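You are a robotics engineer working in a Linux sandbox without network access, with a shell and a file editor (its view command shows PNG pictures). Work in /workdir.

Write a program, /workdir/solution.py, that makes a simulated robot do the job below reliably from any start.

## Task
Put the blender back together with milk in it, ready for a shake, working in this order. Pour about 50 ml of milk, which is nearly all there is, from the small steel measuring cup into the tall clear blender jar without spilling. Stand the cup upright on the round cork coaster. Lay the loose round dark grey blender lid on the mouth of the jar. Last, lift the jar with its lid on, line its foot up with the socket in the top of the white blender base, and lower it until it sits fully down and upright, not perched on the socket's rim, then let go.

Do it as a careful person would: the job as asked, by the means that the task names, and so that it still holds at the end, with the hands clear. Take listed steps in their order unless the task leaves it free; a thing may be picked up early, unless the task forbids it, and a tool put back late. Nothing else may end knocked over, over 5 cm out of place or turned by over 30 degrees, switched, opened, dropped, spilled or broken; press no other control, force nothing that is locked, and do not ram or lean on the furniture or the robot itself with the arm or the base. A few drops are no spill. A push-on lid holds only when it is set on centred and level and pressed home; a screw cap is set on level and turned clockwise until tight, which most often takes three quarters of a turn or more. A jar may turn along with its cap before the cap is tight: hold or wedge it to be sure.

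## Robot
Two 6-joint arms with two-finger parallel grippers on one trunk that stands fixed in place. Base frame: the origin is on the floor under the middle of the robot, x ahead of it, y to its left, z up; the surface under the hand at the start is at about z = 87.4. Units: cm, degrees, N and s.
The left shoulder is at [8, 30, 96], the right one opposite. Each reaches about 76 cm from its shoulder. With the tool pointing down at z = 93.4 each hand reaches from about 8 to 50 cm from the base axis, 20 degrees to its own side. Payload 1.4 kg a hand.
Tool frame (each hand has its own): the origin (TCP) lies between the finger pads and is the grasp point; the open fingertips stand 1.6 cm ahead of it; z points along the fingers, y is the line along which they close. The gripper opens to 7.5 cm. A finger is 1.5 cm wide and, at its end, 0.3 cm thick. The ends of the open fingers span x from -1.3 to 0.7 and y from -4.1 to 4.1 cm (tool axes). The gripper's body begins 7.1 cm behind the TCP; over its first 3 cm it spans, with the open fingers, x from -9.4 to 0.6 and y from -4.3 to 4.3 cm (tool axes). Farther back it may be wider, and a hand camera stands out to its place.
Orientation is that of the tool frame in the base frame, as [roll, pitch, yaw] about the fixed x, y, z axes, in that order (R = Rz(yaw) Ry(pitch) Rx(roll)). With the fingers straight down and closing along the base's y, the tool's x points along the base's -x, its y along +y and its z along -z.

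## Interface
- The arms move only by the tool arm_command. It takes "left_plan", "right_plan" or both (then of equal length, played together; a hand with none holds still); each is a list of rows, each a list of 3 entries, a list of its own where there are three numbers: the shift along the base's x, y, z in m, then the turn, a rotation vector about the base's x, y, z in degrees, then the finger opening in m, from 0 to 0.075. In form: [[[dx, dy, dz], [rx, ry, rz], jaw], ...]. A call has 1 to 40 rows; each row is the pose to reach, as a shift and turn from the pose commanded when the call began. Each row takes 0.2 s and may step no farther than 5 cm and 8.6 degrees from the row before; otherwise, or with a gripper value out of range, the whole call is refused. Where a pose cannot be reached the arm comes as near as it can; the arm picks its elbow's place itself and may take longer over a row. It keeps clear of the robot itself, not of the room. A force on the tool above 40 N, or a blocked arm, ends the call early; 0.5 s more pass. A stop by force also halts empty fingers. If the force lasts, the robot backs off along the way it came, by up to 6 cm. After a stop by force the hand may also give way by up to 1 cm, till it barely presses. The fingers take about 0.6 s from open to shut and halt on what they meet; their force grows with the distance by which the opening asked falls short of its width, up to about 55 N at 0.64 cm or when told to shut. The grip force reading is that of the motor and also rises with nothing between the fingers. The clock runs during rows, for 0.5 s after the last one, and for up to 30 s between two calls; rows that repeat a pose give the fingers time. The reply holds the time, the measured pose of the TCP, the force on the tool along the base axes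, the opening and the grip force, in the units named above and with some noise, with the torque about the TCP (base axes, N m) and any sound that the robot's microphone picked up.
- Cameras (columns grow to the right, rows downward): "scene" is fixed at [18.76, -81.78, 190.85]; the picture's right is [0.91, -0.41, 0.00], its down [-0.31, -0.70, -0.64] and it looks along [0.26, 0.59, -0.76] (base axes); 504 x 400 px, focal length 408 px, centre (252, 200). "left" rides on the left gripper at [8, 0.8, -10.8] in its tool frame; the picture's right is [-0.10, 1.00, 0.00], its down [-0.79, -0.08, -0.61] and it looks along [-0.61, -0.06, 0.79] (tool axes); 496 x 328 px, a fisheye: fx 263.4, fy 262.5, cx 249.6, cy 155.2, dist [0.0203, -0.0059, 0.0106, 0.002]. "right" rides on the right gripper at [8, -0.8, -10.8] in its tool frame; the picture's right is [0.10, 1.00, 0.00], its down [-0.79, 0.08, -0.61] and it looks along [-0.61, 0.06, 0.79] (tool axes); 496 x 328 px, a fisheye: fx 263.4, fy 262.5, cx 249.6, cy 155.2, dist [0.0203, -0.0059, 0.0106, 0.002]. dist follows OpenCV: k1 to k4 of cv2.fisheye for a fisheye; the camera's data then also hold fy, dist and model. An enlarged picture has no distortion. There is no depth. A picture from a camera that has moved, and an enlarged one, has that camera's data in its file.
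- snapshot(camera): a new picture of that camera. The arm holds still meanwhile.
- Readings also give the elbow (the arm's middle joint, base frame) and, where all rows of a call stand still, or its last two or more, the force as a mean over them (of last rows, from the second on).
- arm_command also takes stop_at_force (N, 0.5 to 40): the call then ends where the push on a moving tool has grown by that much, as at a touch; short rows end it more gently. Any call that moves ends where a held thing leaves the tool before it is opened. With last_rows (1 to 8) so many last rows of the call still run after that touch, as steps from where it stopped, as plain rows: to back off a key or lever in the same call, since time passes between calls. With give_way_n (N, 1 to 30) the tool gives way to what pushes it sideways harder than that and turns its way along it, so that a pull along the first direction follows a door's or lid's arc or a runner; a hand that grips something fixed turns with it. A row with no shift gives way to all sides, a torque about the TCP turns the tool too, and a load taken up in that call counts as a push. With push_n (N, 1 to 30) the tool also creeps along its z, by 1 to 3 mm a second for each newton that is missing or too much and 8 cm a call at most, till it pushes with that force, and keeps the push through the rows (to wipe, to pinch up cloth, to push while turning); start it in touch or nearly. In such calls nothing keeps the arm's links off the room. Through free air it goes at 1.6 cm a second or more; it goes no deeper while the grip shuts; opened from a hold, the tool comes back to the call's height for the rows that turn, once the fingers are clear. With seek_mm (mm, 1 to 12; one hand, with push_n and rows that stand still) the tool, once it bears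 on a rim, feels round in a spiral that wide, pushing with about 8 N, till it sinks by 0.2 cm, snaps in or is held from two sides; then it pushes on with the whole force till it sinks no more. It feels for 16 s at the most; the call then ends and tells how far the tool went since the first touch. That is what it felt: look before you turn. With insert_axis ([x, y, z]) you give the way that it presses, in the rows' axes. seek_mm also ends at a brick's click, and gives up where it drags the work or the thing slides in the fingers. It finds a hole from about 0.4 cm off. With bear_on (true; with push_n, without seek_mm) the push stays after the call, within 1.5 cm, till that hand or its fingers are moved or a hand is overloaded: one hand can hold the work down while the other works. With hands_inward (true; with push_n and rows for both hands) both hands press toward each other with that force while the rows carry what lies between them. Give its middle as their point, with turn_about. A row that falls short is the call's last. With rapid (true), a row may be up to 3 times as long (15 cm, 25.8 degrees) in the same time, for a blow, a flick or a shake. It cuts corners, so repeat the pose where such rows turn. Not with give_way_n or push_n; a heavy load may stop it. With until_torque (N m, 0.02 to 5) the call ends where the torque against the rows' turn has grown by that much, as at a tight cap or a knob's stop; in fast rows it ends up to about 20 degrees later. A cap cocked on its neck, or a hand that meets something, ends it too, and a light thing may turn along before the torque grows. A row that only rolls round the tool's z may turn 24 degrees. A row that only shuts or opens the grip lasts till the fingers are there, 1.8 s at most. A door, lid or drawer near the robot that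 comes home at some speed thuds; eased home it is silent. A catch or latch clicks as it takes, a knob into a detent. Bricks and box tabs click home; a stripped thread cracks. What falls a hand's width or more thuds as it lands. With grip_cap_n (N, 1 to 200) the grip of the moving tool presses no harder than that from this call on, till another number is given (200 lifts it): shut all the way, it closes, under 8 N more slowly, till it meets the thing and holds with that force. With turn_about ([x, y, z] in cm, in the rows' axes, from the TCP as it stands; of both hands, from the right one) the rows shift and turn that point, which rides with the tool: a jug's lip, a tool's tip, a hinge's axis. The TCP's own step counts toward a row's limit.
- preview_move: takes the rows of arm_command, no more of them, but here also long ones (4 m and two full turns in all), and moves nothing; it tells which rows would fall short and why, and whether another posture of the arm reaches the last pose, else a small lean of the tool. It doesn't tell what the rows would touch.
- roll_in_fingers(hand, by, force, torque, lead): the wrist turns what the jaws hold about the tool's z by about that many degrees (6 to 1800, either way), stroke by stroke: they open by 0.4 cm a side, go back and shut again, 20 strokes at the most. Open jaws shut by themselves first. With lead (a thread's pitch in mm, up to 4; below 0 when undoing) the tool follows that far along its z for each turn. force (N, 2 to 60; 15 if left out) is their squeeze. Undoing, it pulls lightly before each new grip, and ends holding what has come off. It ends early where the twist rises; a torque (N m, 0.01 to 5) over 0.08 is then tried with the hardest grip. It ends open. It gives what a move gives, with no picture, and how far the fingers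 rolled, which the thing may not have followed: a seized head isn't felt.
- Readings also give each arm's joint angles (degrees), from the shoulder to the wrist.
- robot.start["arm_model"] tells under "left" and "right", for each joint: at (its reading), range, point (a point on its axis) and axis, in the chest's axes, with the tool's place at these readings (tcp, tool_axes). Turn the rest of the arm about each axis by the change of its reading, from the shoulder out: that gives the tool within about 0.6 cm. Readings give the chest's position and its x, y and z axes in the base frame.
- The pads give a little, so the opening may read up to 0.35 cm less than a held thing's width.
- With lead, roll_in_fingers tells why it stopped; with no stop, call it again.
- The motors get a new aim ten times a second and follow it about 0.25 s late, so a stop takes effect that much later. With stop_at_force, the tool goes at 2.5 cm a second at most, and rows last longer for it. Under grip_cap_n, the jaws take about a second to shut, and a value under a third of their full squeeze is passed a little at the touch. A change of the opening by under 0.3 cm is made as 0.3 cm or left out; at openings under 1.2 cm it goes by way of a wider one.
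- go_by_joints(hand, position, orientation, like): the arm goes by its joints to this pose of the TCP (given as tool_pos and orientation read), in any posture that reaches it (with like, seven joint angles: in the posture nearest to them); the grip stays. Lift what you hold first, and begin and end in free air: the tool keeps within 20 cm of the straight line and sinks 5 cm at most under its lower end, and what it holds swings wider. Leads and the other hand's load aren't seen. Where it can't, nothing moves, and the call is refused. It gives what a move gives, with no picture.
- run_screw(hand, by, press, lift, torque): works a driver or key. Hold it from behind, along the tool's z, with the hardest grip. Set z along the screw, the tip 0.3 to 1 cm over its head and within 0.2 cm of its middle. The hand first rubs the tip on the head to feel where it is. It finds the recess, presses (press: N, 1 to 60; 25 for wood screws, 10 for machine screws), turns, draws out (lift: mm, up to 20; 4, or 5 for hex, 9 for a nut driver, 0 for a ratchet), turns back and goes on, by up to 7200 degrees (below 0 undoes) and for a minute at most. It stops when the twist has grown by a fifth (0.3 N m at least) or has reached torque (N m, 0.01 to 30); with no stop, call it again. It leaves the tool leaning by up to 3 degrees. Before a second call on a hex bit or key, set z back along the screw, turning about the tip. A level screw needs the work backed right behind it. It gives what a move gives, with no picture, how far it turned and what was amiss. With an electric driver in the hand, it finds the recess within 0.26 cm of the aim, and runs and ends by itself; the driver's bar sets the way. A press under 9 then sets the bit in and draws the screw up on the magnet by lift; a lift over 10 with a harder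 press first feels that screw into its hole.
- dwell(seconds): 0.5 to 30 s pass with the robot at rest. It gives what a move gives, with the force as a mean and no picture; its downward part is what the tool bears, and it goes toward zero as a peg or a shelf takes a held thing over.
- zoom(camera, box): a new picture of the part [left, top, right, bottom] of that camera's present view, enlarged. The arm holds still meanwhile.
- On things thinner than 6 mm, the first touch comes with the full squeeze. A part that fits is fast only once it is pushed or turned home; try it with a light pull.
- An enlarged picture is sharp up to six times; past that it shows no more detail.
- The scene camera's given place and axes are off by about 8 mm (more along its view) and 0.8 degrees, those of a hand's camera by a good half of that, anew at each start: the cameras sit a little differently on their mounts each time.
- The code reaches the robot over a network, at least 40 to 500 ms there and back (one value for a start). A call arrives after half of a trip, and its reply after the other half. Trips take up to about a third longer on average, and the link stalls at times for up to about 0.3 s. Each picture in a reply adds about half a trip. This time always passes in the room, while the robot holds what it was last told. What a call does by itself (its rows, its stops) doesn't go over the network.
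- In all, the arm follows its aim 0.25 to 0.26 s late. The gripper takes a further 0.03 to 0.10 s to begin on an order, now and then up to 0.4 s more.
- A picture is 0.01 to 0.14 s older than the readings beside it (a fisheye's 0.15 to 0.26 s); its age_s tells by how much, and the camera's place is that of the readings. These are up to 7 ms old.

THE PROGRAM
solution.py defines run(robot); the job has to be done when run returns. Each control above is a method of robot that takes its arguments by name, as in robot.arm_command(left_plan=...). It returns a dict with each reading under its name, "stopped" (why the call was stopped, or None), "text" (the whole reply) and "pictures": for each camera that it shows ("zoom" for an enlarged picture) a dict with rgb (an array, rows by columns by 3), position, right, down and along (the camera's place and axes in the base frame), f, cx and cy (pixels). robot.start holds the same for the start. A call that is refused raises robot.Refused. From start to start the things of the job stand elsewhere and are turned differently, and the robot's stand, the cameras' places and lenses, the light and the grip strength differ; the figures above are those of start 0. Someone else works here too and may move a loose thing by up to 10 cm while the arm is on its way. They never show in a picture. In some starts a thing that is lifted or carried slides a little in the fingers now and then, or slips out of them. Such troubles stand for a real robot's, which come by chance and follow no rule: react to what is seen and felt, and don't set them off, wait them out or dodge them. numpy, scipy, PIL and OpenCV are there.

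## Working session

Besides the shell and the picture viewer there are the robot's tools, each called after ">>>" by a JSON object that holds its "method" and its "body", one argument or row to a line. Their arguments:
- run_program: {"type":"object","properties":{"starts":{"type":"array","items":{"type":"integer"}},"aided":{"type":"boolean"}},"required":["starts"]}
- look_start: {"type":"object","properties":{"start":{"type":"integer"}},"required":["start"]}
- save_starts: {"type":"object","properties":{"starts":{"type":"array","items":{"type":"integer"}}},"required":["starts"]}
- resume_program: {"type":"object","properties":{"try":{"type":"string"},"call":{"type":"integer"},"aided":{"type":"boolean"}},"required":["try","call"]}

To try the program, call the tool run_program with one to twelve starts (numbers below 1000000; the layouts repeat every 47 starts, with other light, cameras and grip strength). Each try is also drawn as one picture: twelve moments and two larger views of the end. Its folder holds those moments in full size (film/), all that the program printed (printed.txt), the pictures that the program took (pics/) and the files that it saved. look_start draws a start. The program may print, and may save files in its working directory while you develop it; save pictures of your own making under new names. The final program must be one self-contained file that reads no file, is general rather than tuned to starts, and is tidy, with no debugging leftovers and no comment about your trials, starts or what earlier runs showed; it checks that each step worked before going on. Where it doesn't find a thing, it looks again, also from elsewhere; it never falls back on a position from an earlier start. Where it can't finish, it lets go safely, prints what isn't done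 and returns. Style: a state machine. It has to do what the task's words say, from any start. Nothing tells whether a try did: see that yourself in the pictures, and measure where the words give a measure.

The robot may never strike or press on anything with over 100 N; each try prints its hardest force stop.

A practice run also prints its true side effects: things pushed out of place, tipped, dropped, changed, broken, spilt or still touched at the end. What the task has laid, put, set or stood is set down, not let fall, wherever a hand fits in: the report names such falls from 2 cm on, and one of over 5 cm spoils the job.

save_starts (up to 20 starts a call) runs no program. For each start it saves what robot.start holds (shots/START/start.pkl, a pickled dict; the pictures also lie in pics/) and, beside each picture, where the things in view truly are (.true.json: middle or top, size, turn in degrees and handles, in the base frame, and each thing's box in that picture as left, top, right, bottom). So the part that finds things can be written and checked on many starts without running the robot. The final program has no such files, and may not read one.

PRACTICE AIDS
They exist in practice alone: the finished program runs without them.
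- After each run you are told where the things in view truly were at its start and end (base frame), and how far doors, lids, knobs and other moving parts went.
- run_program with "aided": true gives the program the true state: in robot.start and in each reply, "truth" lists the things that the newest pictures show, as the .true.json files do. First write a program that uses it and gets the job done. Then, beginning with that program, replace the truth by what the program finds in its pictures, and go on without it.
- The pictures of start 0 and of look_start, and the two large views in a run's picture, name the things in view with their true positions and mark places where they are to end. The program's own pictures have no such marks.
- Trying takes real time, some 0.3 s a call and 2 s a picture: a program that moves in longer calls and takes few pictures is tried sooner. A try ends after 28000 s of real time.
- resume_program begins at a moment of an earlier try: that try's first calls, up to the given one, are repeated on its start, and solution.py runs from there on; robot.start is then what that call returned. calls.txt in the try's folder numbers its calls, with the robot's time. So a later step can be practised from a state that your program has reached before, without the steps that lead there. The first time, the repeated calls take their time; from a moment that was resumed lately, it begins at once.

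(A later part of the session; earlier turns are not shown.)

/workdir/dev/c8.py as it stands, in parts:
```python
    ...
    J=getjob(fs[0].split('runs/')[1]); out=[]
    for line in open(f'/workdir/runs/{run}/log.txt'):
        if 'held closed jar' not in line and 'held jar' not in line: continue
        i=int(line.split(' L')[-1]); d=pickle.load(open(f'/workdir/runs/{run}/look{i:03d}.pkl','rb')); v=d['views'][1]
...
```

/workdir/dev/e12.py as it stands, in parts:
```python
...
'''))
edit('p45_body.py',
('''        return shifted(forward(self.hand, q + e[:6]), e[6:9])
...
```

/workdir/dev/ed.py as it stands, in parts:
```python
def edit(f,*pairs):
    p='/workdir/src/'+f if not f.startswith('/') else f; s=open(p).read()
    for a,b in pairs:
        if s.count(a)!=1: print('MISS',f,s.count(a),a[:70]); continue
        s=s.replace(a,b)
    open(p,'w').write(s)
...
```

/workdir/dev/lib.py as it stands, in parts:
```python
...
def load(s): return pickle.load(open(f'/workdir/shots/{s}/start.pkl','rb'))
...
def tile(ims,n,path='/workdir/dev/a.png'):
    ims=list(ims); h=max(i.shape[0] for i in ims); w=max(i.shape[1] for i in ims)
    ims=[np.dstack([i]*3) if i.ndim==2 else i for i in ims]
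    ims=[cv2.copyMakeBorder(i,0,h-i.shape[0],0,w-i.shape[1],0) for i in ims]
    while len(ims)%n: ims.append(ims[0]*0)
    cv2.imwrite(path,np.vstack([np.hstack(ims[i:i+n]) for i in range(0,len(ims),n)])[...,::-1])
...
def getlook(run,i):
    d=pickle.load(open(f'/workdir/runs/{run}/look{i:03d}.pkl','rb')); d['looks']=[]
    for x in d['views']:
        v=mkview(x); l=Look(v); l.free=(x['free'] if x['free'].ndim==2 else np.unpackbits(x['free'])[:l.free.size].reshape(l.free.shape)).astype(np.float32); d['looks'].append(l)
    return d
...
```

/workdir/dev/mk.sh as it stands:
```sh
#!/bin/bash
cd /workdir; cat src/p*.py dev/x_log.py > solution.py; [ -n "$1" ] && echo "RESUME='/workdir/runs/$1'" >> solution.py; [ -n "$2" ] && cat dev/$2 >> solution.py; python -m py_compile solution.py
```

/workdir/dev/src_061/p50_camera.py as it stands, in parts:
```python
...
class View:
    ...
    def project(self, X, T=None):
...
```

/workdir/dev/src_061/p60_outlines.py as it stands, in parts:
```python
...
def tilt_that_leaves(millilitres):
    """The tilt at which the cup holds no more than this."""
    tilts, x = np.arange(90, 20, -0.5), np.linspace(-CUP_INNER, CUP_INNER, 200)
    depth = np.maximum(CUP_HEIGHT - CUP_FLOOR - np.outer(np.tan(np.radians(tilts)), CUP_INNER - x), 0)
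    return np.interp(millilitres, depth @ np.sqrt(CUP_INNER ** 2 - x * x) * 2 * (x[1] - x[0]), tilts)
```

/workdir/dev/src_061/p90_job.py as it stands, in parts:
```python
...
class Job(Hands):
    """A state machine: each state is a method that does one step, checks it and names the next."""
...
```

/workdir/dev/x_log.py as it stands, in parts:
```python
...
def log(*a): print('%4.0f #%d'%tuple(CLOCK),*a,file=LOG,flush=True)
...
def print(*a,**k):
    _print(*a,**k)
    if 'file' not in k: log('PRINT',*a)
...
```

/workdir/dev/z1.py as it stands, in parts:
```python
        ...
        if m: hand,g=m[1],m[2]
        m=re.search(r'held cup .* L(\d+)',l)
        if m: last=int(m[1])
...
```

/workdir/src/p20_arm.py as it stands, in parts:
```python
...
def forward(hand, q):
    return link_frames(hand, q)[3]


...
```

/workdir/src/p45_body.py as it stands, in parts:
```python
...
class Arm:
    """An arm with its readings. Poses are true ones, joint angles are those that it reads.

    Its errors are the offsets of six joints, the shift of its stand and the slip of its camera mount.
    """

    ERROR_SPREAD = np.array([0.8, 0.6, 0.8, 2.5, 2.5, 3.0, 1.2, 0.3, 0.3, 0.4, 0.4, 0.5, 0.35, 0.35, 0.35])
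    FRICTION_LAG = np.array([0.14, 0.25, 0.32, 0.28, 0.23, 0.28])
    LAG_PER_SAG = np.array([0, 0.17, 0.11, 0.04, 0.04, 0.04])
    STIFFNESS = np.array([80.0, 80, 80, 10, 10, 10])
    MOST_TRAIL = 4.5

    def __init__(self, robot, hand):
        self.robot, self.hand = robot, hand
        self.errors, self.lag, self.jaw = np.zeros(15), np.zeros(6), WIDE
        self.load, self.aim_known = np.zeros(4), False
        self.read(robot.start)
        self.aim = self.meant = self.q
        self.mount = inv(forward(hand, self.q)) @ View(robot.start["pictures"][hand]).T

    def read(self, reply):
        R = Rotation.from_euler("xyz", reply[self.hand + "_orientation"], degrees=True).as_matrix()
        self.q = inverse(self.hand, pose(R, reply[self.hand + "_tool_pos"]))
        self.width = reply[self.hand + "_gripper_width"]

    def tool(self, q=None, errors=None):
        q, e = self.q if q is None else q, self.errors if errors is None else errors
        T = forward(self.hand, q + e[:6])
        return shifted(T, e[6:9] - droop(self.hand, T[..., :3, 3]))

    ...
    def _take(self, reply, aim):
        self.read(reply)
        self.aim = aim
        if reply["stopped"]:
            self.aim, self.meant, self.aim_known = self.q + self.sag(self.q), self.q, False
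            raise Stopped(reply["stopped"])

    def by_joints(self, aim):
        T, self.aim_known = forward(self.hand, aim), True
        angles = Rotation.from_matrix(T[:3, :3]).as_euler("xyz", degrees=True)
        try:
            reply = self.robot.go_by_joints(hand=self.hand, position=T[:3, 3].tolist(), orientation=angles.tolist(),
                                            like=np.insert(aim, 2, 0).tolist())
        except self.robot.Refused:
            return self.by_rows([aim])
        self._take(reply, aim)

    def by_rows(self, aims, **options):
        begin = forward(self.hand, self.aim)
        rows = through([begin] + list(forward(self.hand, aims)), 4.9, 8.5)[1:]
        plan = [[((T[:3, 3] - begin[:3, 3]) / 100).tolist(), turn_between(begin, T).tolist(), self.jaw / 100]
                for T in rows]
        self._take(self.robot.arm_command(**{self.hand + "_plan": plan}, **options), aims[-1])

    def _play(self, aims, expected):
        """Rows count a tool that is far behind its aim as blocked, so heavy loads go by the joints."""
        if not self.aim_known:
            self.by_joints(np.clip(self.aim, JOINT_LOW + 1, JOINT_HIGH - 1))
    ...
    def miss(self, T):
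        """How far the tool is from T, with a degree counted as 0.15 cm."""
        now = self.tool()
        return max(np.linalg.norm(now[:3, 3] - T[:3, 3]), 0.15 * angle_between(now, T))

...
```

```bash
cd /workdir/dev; ls ../runs/064_start507/state4*.pkl; cat > x_swing.py <<'E'
_bj=Arm.by_joints
def bj(self,aim):
    a0=forward(self.hand,self.aim)[:3,3]; _bj(self,aim)
    if self.load[3]>3:
        zs=[self.tool()[:3,3]]; ts=[CLOCK[0]]; qs=[self.q]
        for k in range(7):
            self.read(self.robot.dwell(seconds=0.5)); zs.append(self.tool()[:3,3]); ts.append(CLOCK[0]); qs.append(self.q)
        zs=np.array(zs); log('swing step',(forward(self.hand,aim)[:3,3]-a0).round(1),'at',zs[-1].round(),'dz',(zs-zs[-1])[:,2].round(1),'dy',np.abs(zs-zs[-1])[:,1].max().round(1),'dq',np.ptp(qs,axis=0).round(1),'dt %.2f'%np.diff(ts).mean())
Arm.by_joints=bj
def stop(self): return None
Job.inspect=stop; Job.recover=stop
E
sh mk.sh 064_start507/state480.pkl x_swing.py
```

```text
../runs/064_start507/state455.pkl
../runs/064_start507/state480.pkl
```

>>> {"method": "resume_program", "body": {
  "try": "064_start507",
  "call": 480,
  "aided": true
}}

```text
start 507: the program ran to its end; ended at 910 s after 170 calls; force stops 0; side effects: none; picture: runs/065_start507/film.png
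truly, at the start (base frame, cm): measuring cup middle [50.2, -24.1, 94.0], turned -19.0 degrees; blender jar middle [43.8, -3.7, 102.4], turned -91.0 degrees; cork coaster middle [46.7, 20.0, 91.6], turned 137.0 degrees; blender jar lid middle [50.0, -40.0, 93.5], turned -180.0 degrees; blender base jar seat top [76.5, -16.5, 104.9], turned -80.0 degrees; knotted salt sachet middle [47.5, 48.5, 95.5], turned 180.0 degrees; blender base dial middle [66.7, -18.2, 98.4], turned to 0.0 degrees (shut 0.0, open 140.0); kettle switch middle [69.4, -31.0, 95.2], turned to 0.0 degrees (shut 0.0, open 14.0); pot cupboard right door middle [39.9, 37.1, 48.7], turned to 0.0 degrees (shut 0.0, open 100.0); broccoli floret middle [68.2, 18.7, 105.2], turned -104.0 degrees; broccoli floret middle [68.3, 15.1, 101.3], turned -31.0 degrees; crumpled freezer bag middle [57.0, 64.0, 93.1], turned 180.0 degrees; breakfast top drawer middle [57.8, -1.7, 70.4], slid to 0.0 (shut 0.0, open 40.0); broccoli floret middle [71.4, 13.5, 96.0], turned -87.0 degrees
truly, at the end (base frame, cm): measuring cup middle [44.1, 23.1, 94.5], turned 135.0 degrees; blender jar middle [74.1, -15.3, 115.9], turned -30.0 degrees; cork coaster middle [47.3, 20.5, 91.6], turned 138.0 degrees; blender jar lid middle [76.4, -16.7, 128.4], turned -142.0 degrees; blender base jar seat top [76.5, -16.5, 104.9], turned -80.0 degrees; blender base dial middle [66.7, -18.2, 98.4], turned to 0.0 degrees (shut 0.0, open 140.0); blender base middle [76.5, -16.5, 99.6], turned -80.0 degrees; broccoli floret middle [68.2, 18.7, 105.2], turned -104.0 degrees; broccoli floret middle [74.1, 4.4, 103.7], turned 105.0 degrees; broccoli floret middle [71.1, 7.1, 102.2], turned 12.0 degrees; broccoli floret middle [71.2,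 11.6, 103.2], turned -129.0 degrees; broccoli floret middle [68.3, 15.1, 101.3], turned -31.0 degrees; broccoli floret middle [70.0, 10.7, 98.8], turned 165.0 degrees; kettle lid middle [78.8, -36.8, 112.9], turned to -0.0 degrees (shut 0.0, open 82.0); broccoli floret middle [72.5, 16.4, 103.8], turned 90.0 degrees; kettle switch middle [69.4, -31.0, 95.2], turned to 0.0 degrees (shut 0.0, open 14.0)
truly, parts that move: blender base dial turns from 0 (shut) to 140 (open) degrees: 0 at the start, 0 to 0 on the way, 0 at the end; kettle switch turns from 0 (shut) to 14 (open) degrees: 0 at the start, 0 to 0 on the way, 0 at the end; pot cupboard right door turns from 0 (shut) to 100 (open) degrees: 0 at the start, 0 to 0 on the way, 0 at the end; breakfast top drawer slides from 0 (shut) to 400 (open) mm: 0 at the start, 0 to 0 on the way, 0 at the end; kettle lid turns from 0 (shut) to 82 (open) degrees: -0 at the start, -0 to -0 on the way, -0 at the end; toaster cancel button slides from 0 (shut) to 2 (open) mm: -0 at the start, -0 to -0 on the way, -0 at the end; toaster browning dial turns from 0 (shut) to 250 (open) degrees: 100 at the start, 100 to 100 on the way, 100 at the end; toaster lever slides from 0 (shut) to 74 (open) mm: -0 at the start, -0 to -0 on the way, -0 at the end
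The blender is ready.
```

```bash
cd /workdir/runs; cat 065_start507/log.txt | sed 's/held closed jar/H/; s/ real.*//; s/TRUE.* t/t/' | cut -c1-200
```

```text
 692 #481 == seat_jar
 692 #484 H (45.27,-17.49,94.22 h125.3 t0.2) d [-0.04  0.06  0.06] [-0.2 -0.1  0.4] [0.58 0.13] w 1.58 F 58.0 t1 z93.7 L0
 710 #492 swing step [2.4 0.  1.6] at [ 43.  -8. 109.] dz [-0. -0. -0. -0.  0.  0.  0.  0.] dy 0.0 dq [0.1 0.  0.  0.  0.2 0. ] dt 1.13
 719 #500 swing step [ 2.2 -0.1  2.7] at [ 46.  -8. 111.] dz [-0. -0. -0. -0. -0. -0. -0.  0.] dy 0.0 dq [0.  0.  0.1 0.  0.1 0. ] dt 1.11
 719 #503 H (50.60,-16.53,98.51 h131.2 t1.0) d [-0.11  0.54 -0.17] [1.2 0.4 1.6] [0.58 0.09] w 1.58 F 57.7 t1 z98.0 L1
 735 #511 swing step [ 2.4 -0.3  2.8] at [ 48.  -8. 114.] dz [-0.1 -0.  -0.  -0.  -0.  -0.   0.   0. ] dy 0.0 dq [0.  0.  0.1 0.  0.1 0. ] dt 1.11
 744 #519 swing step [ 2.9 -0.2  3.4] at [ 51.  -8. 117.] dz [ 0. -0. -0.  0.  0. -0. -0.  0.] dy 0.0 dq [0.1 0.1 0.1 0.2 0.1 0. ] dt 1.13
 753 #527 swing step [ 3.7 -0.3  4.3] at [ 55.  -8. 120.] dz [-0.  0.  0. -0. -0. -0. -0.  0.] dy 0.0 dq [0.  0.1 0.2 0.1 0.1 0.1] dt 1.13
 753 #530 H (61.64,-15.36,107.08 h141.2 t1.9) d [-0.01  0.68 -0.37] [0.5 0.7 0.2] [0.62 0.05] w 1.58 F 57.3 t2 z106.7 L2
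 768 #538 swing step [ 2.4 -0.1  2.6] at [ 58.  -8. 123.] dz [-0.1 -0.  -0.  -0.  -0.  -0.  -0.   0. ] dy 0.0 dq [0.  0.1 0.2 0.1 0.1 0. ] dt 1.13
 777 #546 swing step [ 5.  -0.6  1.9] at [ 63.  -9. 125.] dz [-0.1  0.1  0.1  0.1  0.1  0.   0.   0. ] dy 0.0 dq [0.1 0.1 0.2 0.2 0.1 0. ] dt 1.13
 786 #554 swing step [ 3.2 -0.5 -1.1] at [ 67.  -9. 122.] dz [-0.9  0.1  0.1  0.   0.   0.   0.   0. ] dy 0.0 dq [0.1 0.1 1.  0.8 0.3 0. ] dt 1.11
 786 #557 H (73.88,-14.69,108.09 h152.8 t4.3) d [-0.41  0.41 -0.57] [0.6 1.  0.3] [0.67 0.04] w 1.58 F 57.7 t4 z107.5 L3
 786 #560 H (73.83,-14.75,108.05 h152.5 t4.4) d [-0.05 -0.05 -0.05] [-0.1  0.1 -0.3] [0.68 0.03] w 1.58 F 57.7 t4 z107.4 L4
 805 #564 helper True [ 0.    0.17 -0.28] eye [ 41.  14. 113.] base (77.71,-15.76,91.40 h0.0 t0.0) [0.42 0.06] L5
 805 #567 H (73.95,-14.69,107.80 h152.2 t4.6) d [ 0.12  0.06 -0.24] [-0.1  0.3 -0.3] [0.71 0.27] w 1.58 F 57.6 t4 z107.3 L6
 821 #575 swing step [ 1.9 -0.9  0.5] at [ 68. -10. 124.] dz [0.2 0.2 0.1 0.1 0.1 0.  0.  0. ] dy 0.1 dq [0.1 0.2 0.3 0.2 0.2 0.1] dt 1.13
 830 #583 swing step [ 0.8  0.1 -1.5] at [ 70. -10. 121.] dz [ 0.1  0.  -0.   0.   0.   0.   0.   0. ] dy 0.1 dq [0.1 0.1 0.5 0.3 0.2 0. ] dt 1.11
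 839 #591 swing step [-1.4  0.1  2.7] at [ 69. -10. 122.] dz [-0.3 -0.1 -0.1 -0.  -0.  -0.  -0.   0. ] dy 0.1 dq [0.  0.4 0.3 0.3 0.1 0.2] dt 1.13
 847 #599 swing step [ 0.2 -0.3  0. ] at [ 69. -10. 122.] dz [-0.2 -0.1 -0.1 -0.1 -0.1 -0.  -0.   0. ] dy 0.0 dq [0.1 0.1 0.4 0.3 0.1 0.2] dt 1.11
 847 #602 H (78.57,-15.63,109.78 h148.4 t7.4) d [-0.07 -0.04  0.19] [ 0.1 -0.7 -1.4] [0.62 0.29] w 1.58 F 58.1 t7 z108.3 L7
 862 #610 swing step [-0.1  0.  -2.5] at [ 69. -10. 120.] dz [ 0.6 -0.2 -0.1 -0.1 -0.1 -0.  -0.   0. ] dy 0.0 dq [0.  0.1 1.  0.2 0.1 0. ] dt 1.13
 871 #618 swing step [-0.1 -0.  -3.2] at [ 68. -10. 119.] dz [0.2 0.2 0.2 0.2 0.1 0.  0.  0. ] dy 0.1 dq [0.  0.1 0.2 0.3 0.1 0. ] dt 1.14
 880 #626 swing step [-0.4  0.8  0.1] at [ 68. -10. 119.] dz [ 0. -0. -0. -0. -0.  0.  0.  0.] dy 0.0 dq [0.  0.1 0.1 0.2 0.  0.1] dt 1.11
 888 #634 swing step [-0.  -1.5 -0.2] at [ 68. -11. 119.] dz [ 0.1 -0.  -0.  -0.  -0.   0.   0.   0. ] dy 0.1 dq [0.1 0.1 0.1 0.1 0.1 0.3] dt 1.11
 897 #642 swing step [ 2.4  1.3 -0.3] at [ 70. -10. 118.] dz [-0.6  0.1  0.1  0.1  0.   0.   0.   0. ] dy 0.0 dq [0.1 0.2 1.2 0.2 0.2 0.4] dt 1.13
 897 #645 H (78.04,-15.58,104.60 h151.6 t1.1) d [ 0.38  0.03 -0.35] [-0.4  0.5  1.2] [0.63 0.22] w 1.58 F 57.7 t1 z104.9 L8
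 910 #650 PRINT The blender is ready.
```

```bash
cd /workdir/dev; export OMP_NUM_THREADS=1; cat > e13.py <<'E'
from ed import edit
edit('p45_body.py',
('''            return self.by_rows([aim])
        self._take(reply, aim)
''','''            return self.by_rows([aim])
        self._take(reply, aim)
        if self.load[3] > self.HEAVY:
            self._calm()

    def _calm(self):
        """Waits till the arm has stopped swinging under its load, for the next move might rock it further."""
        for _ in range(15):
            before = self.tool()
            self.read(self.robot.dwell(seconds=0.5))
            if self.miss(before) < 0.25:
                return
'''),
("    MOST_TRAIL = 4.5\n","    MOST_TRAIL, HEAVY = 4.5, 3.0\n"))
E
python e13.py; cat > c9.py <<'E'
from lib import *
import re
ims=[]
for run in sorted(os.path.basename(d) for d in glob.glob('/workdir/runs/064_*')):
    L=open(f'/workdir/runs/{run}/log.txt').read().split('\n')
    ms=[l for l in L if re.search(r'#\d+ milk ',l)]
    k=[i for i,l in enumerate(L) if '== stand_cup' in l][0]; h=[l for l in L[:k] if 'held cup' in l][-1]
    m0=float(ms[0].split()[3]); kept=m0-55.5; last=tilt_that_leaves(kept) if kept>2 else 97
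    est=float(re.search(r' t([\d.]+)\)',h).group(1)); tr=float(re.search(r' t(\d+) z',h).group(1))
    print(run,' | '.join(' '.join(l.split()[3:-1]) for l in ms),'last %.1f est %.1f true %.0f'%(last,est,tr))
    d=getlook(run,int(ms[-1].split(' L')[-1]))
    for l in d['looks']:
        uv=l.view.project(d['T'][:3,3]+[0,0,2.5]); r=int(5.5*l.view.focal[0]/np.linalg.norm(l.view.eye-d['T'][:3,3]))
        im=cv2.resize(cv2.getRectSubPix(l.view.rgb,(2*r,2*r),tuple(map(float,uv))),(260,260),interpolation=cv2.INTER_CUBIC); cv2.putText(im,run[-3:]+' '+ms[-1].split()[3],(3,18),0,.6,(255,0,0),2); ims.append(im)
tile(ims,6)
E
python c9.py
```

```text
064_start502 66.7 [72.1, 66.5] | 15.1 [16.9, 14.3] last 74.4 est 67.8 true 69
064_start507 70.2 [70.1, 70.8] | 18.6 [16.4, 19.8] last 71.4 est 65.8 true 67
064_start509 63.8 [-1.0, 63.8] | 16.4 [10.1, 18.5] last 77.2 est 72.3 true 71
064_start511 65.3 [-1.0, 65.6] | 15.1 [14.7, 15.2] last 75.7 est 70.7 true 71
064_start514 67.9 [68.5, 67.6] | 14.8 [12.6, 14.8] last 73.3 est 67.6 true 71
064_start515 64.0 [-1.0, 64.0] | 12.9 [-1.0, 12.5] last 77.0 est 71.3 true 73
064_start516 69.1 [69.5, 69.0] | 17.9 [13.7, 17.9] last 72.3 est 67.1 true 66
064_start517 66.9 [-1.0, 66.9] | 17.1 [15.8, 19.0] last 74.2 est 68.6 true 69
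064_start518 66.1 [65.5, 66.6] | 18.3 [17.6, 18.7] last 74.9 est 69.5 true 71
064_start519 61.5 [65.2, 60.6] | 0.0 [7.8, -1.0] last 79.6 est 75.3 true 76
064_start520 65.4 [-1.0, 65.4] | 13.2 [13.1, 13.8] last 75.6 est 69.9 true 71
064_start521 64.7 [69.1, 63.0] | 1.3 [-1.0, 1.5] last 76.3 est 68.6 true 72
```

View /workdir/dev/a.png

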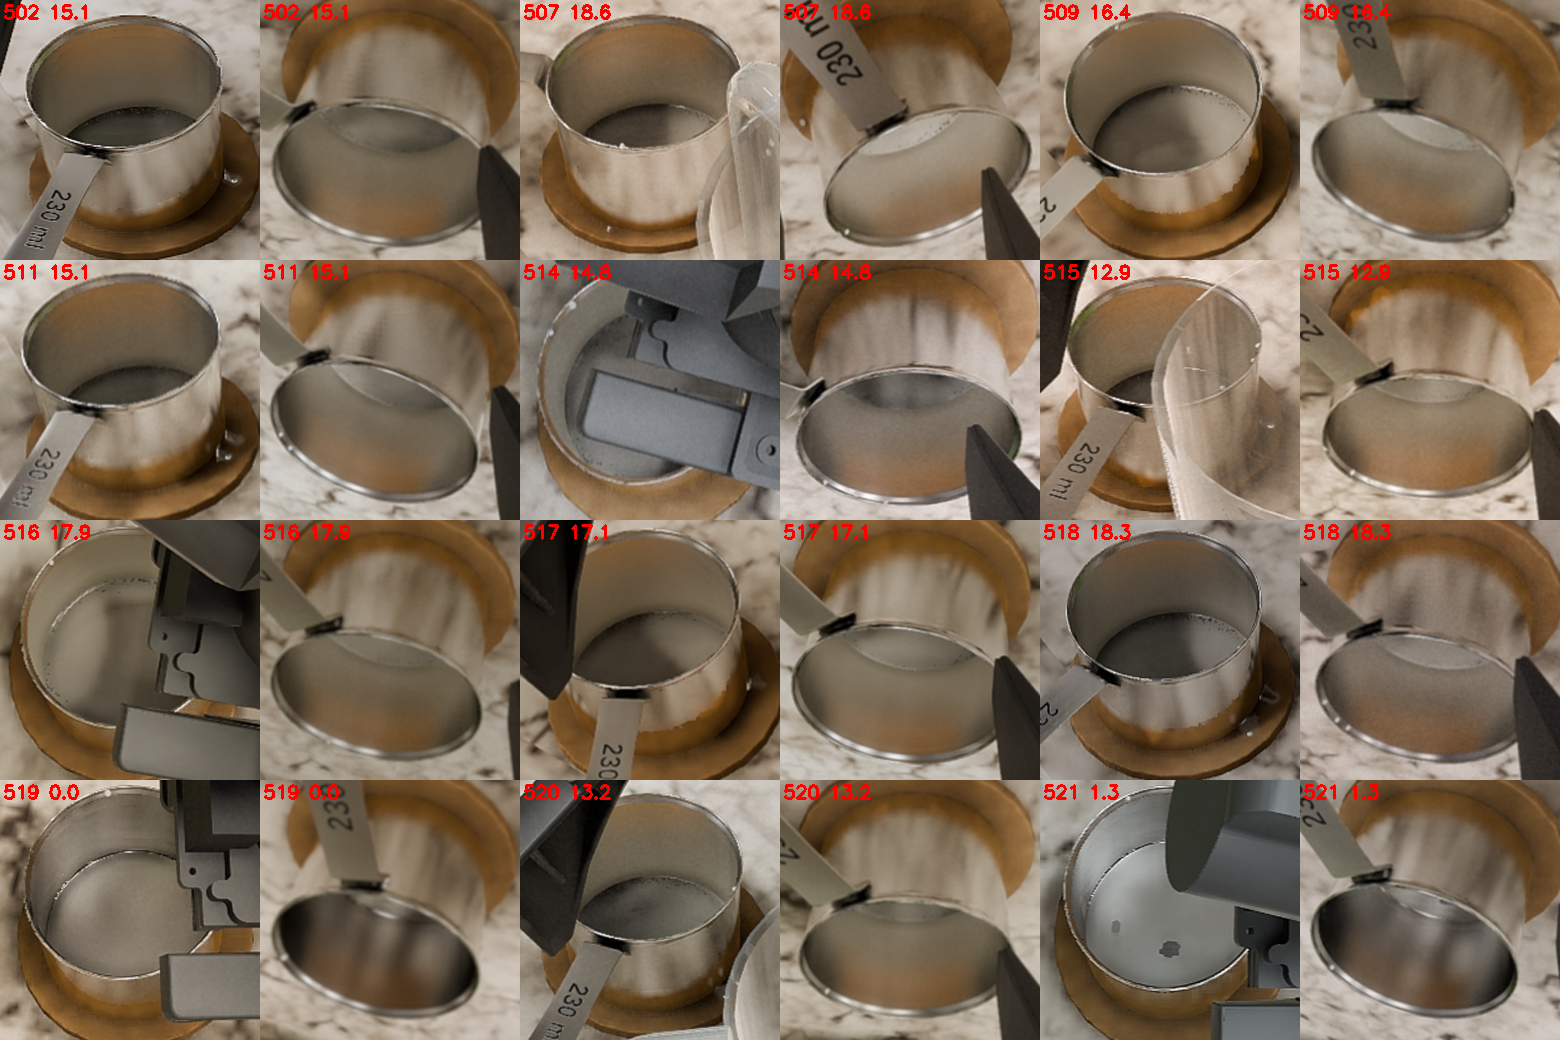

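```bash
cd /workdir; cat src/p*.py > solution.py; python -m py_compile solution.py; wc -l solution.py; awk 'length>120' solution.py | wc -l; grep -n -i -E "truth|open\(|pickle|trial|start [0-9]|debug|todo" solution.py; python -m pyflakes solution.py 2>&1 | head -5; cp solution.py dev/final_a.py
```

```text
2052 solution.py
0
1491:            todo = self.calibration_postures(arm, 8)
1492:            while todo and len(found) < 8:
1493:                if self.reach(arm, [todo.pop(cdist([arm.q], todo).argmin())]):
python3.13: No module named pyflakes
```

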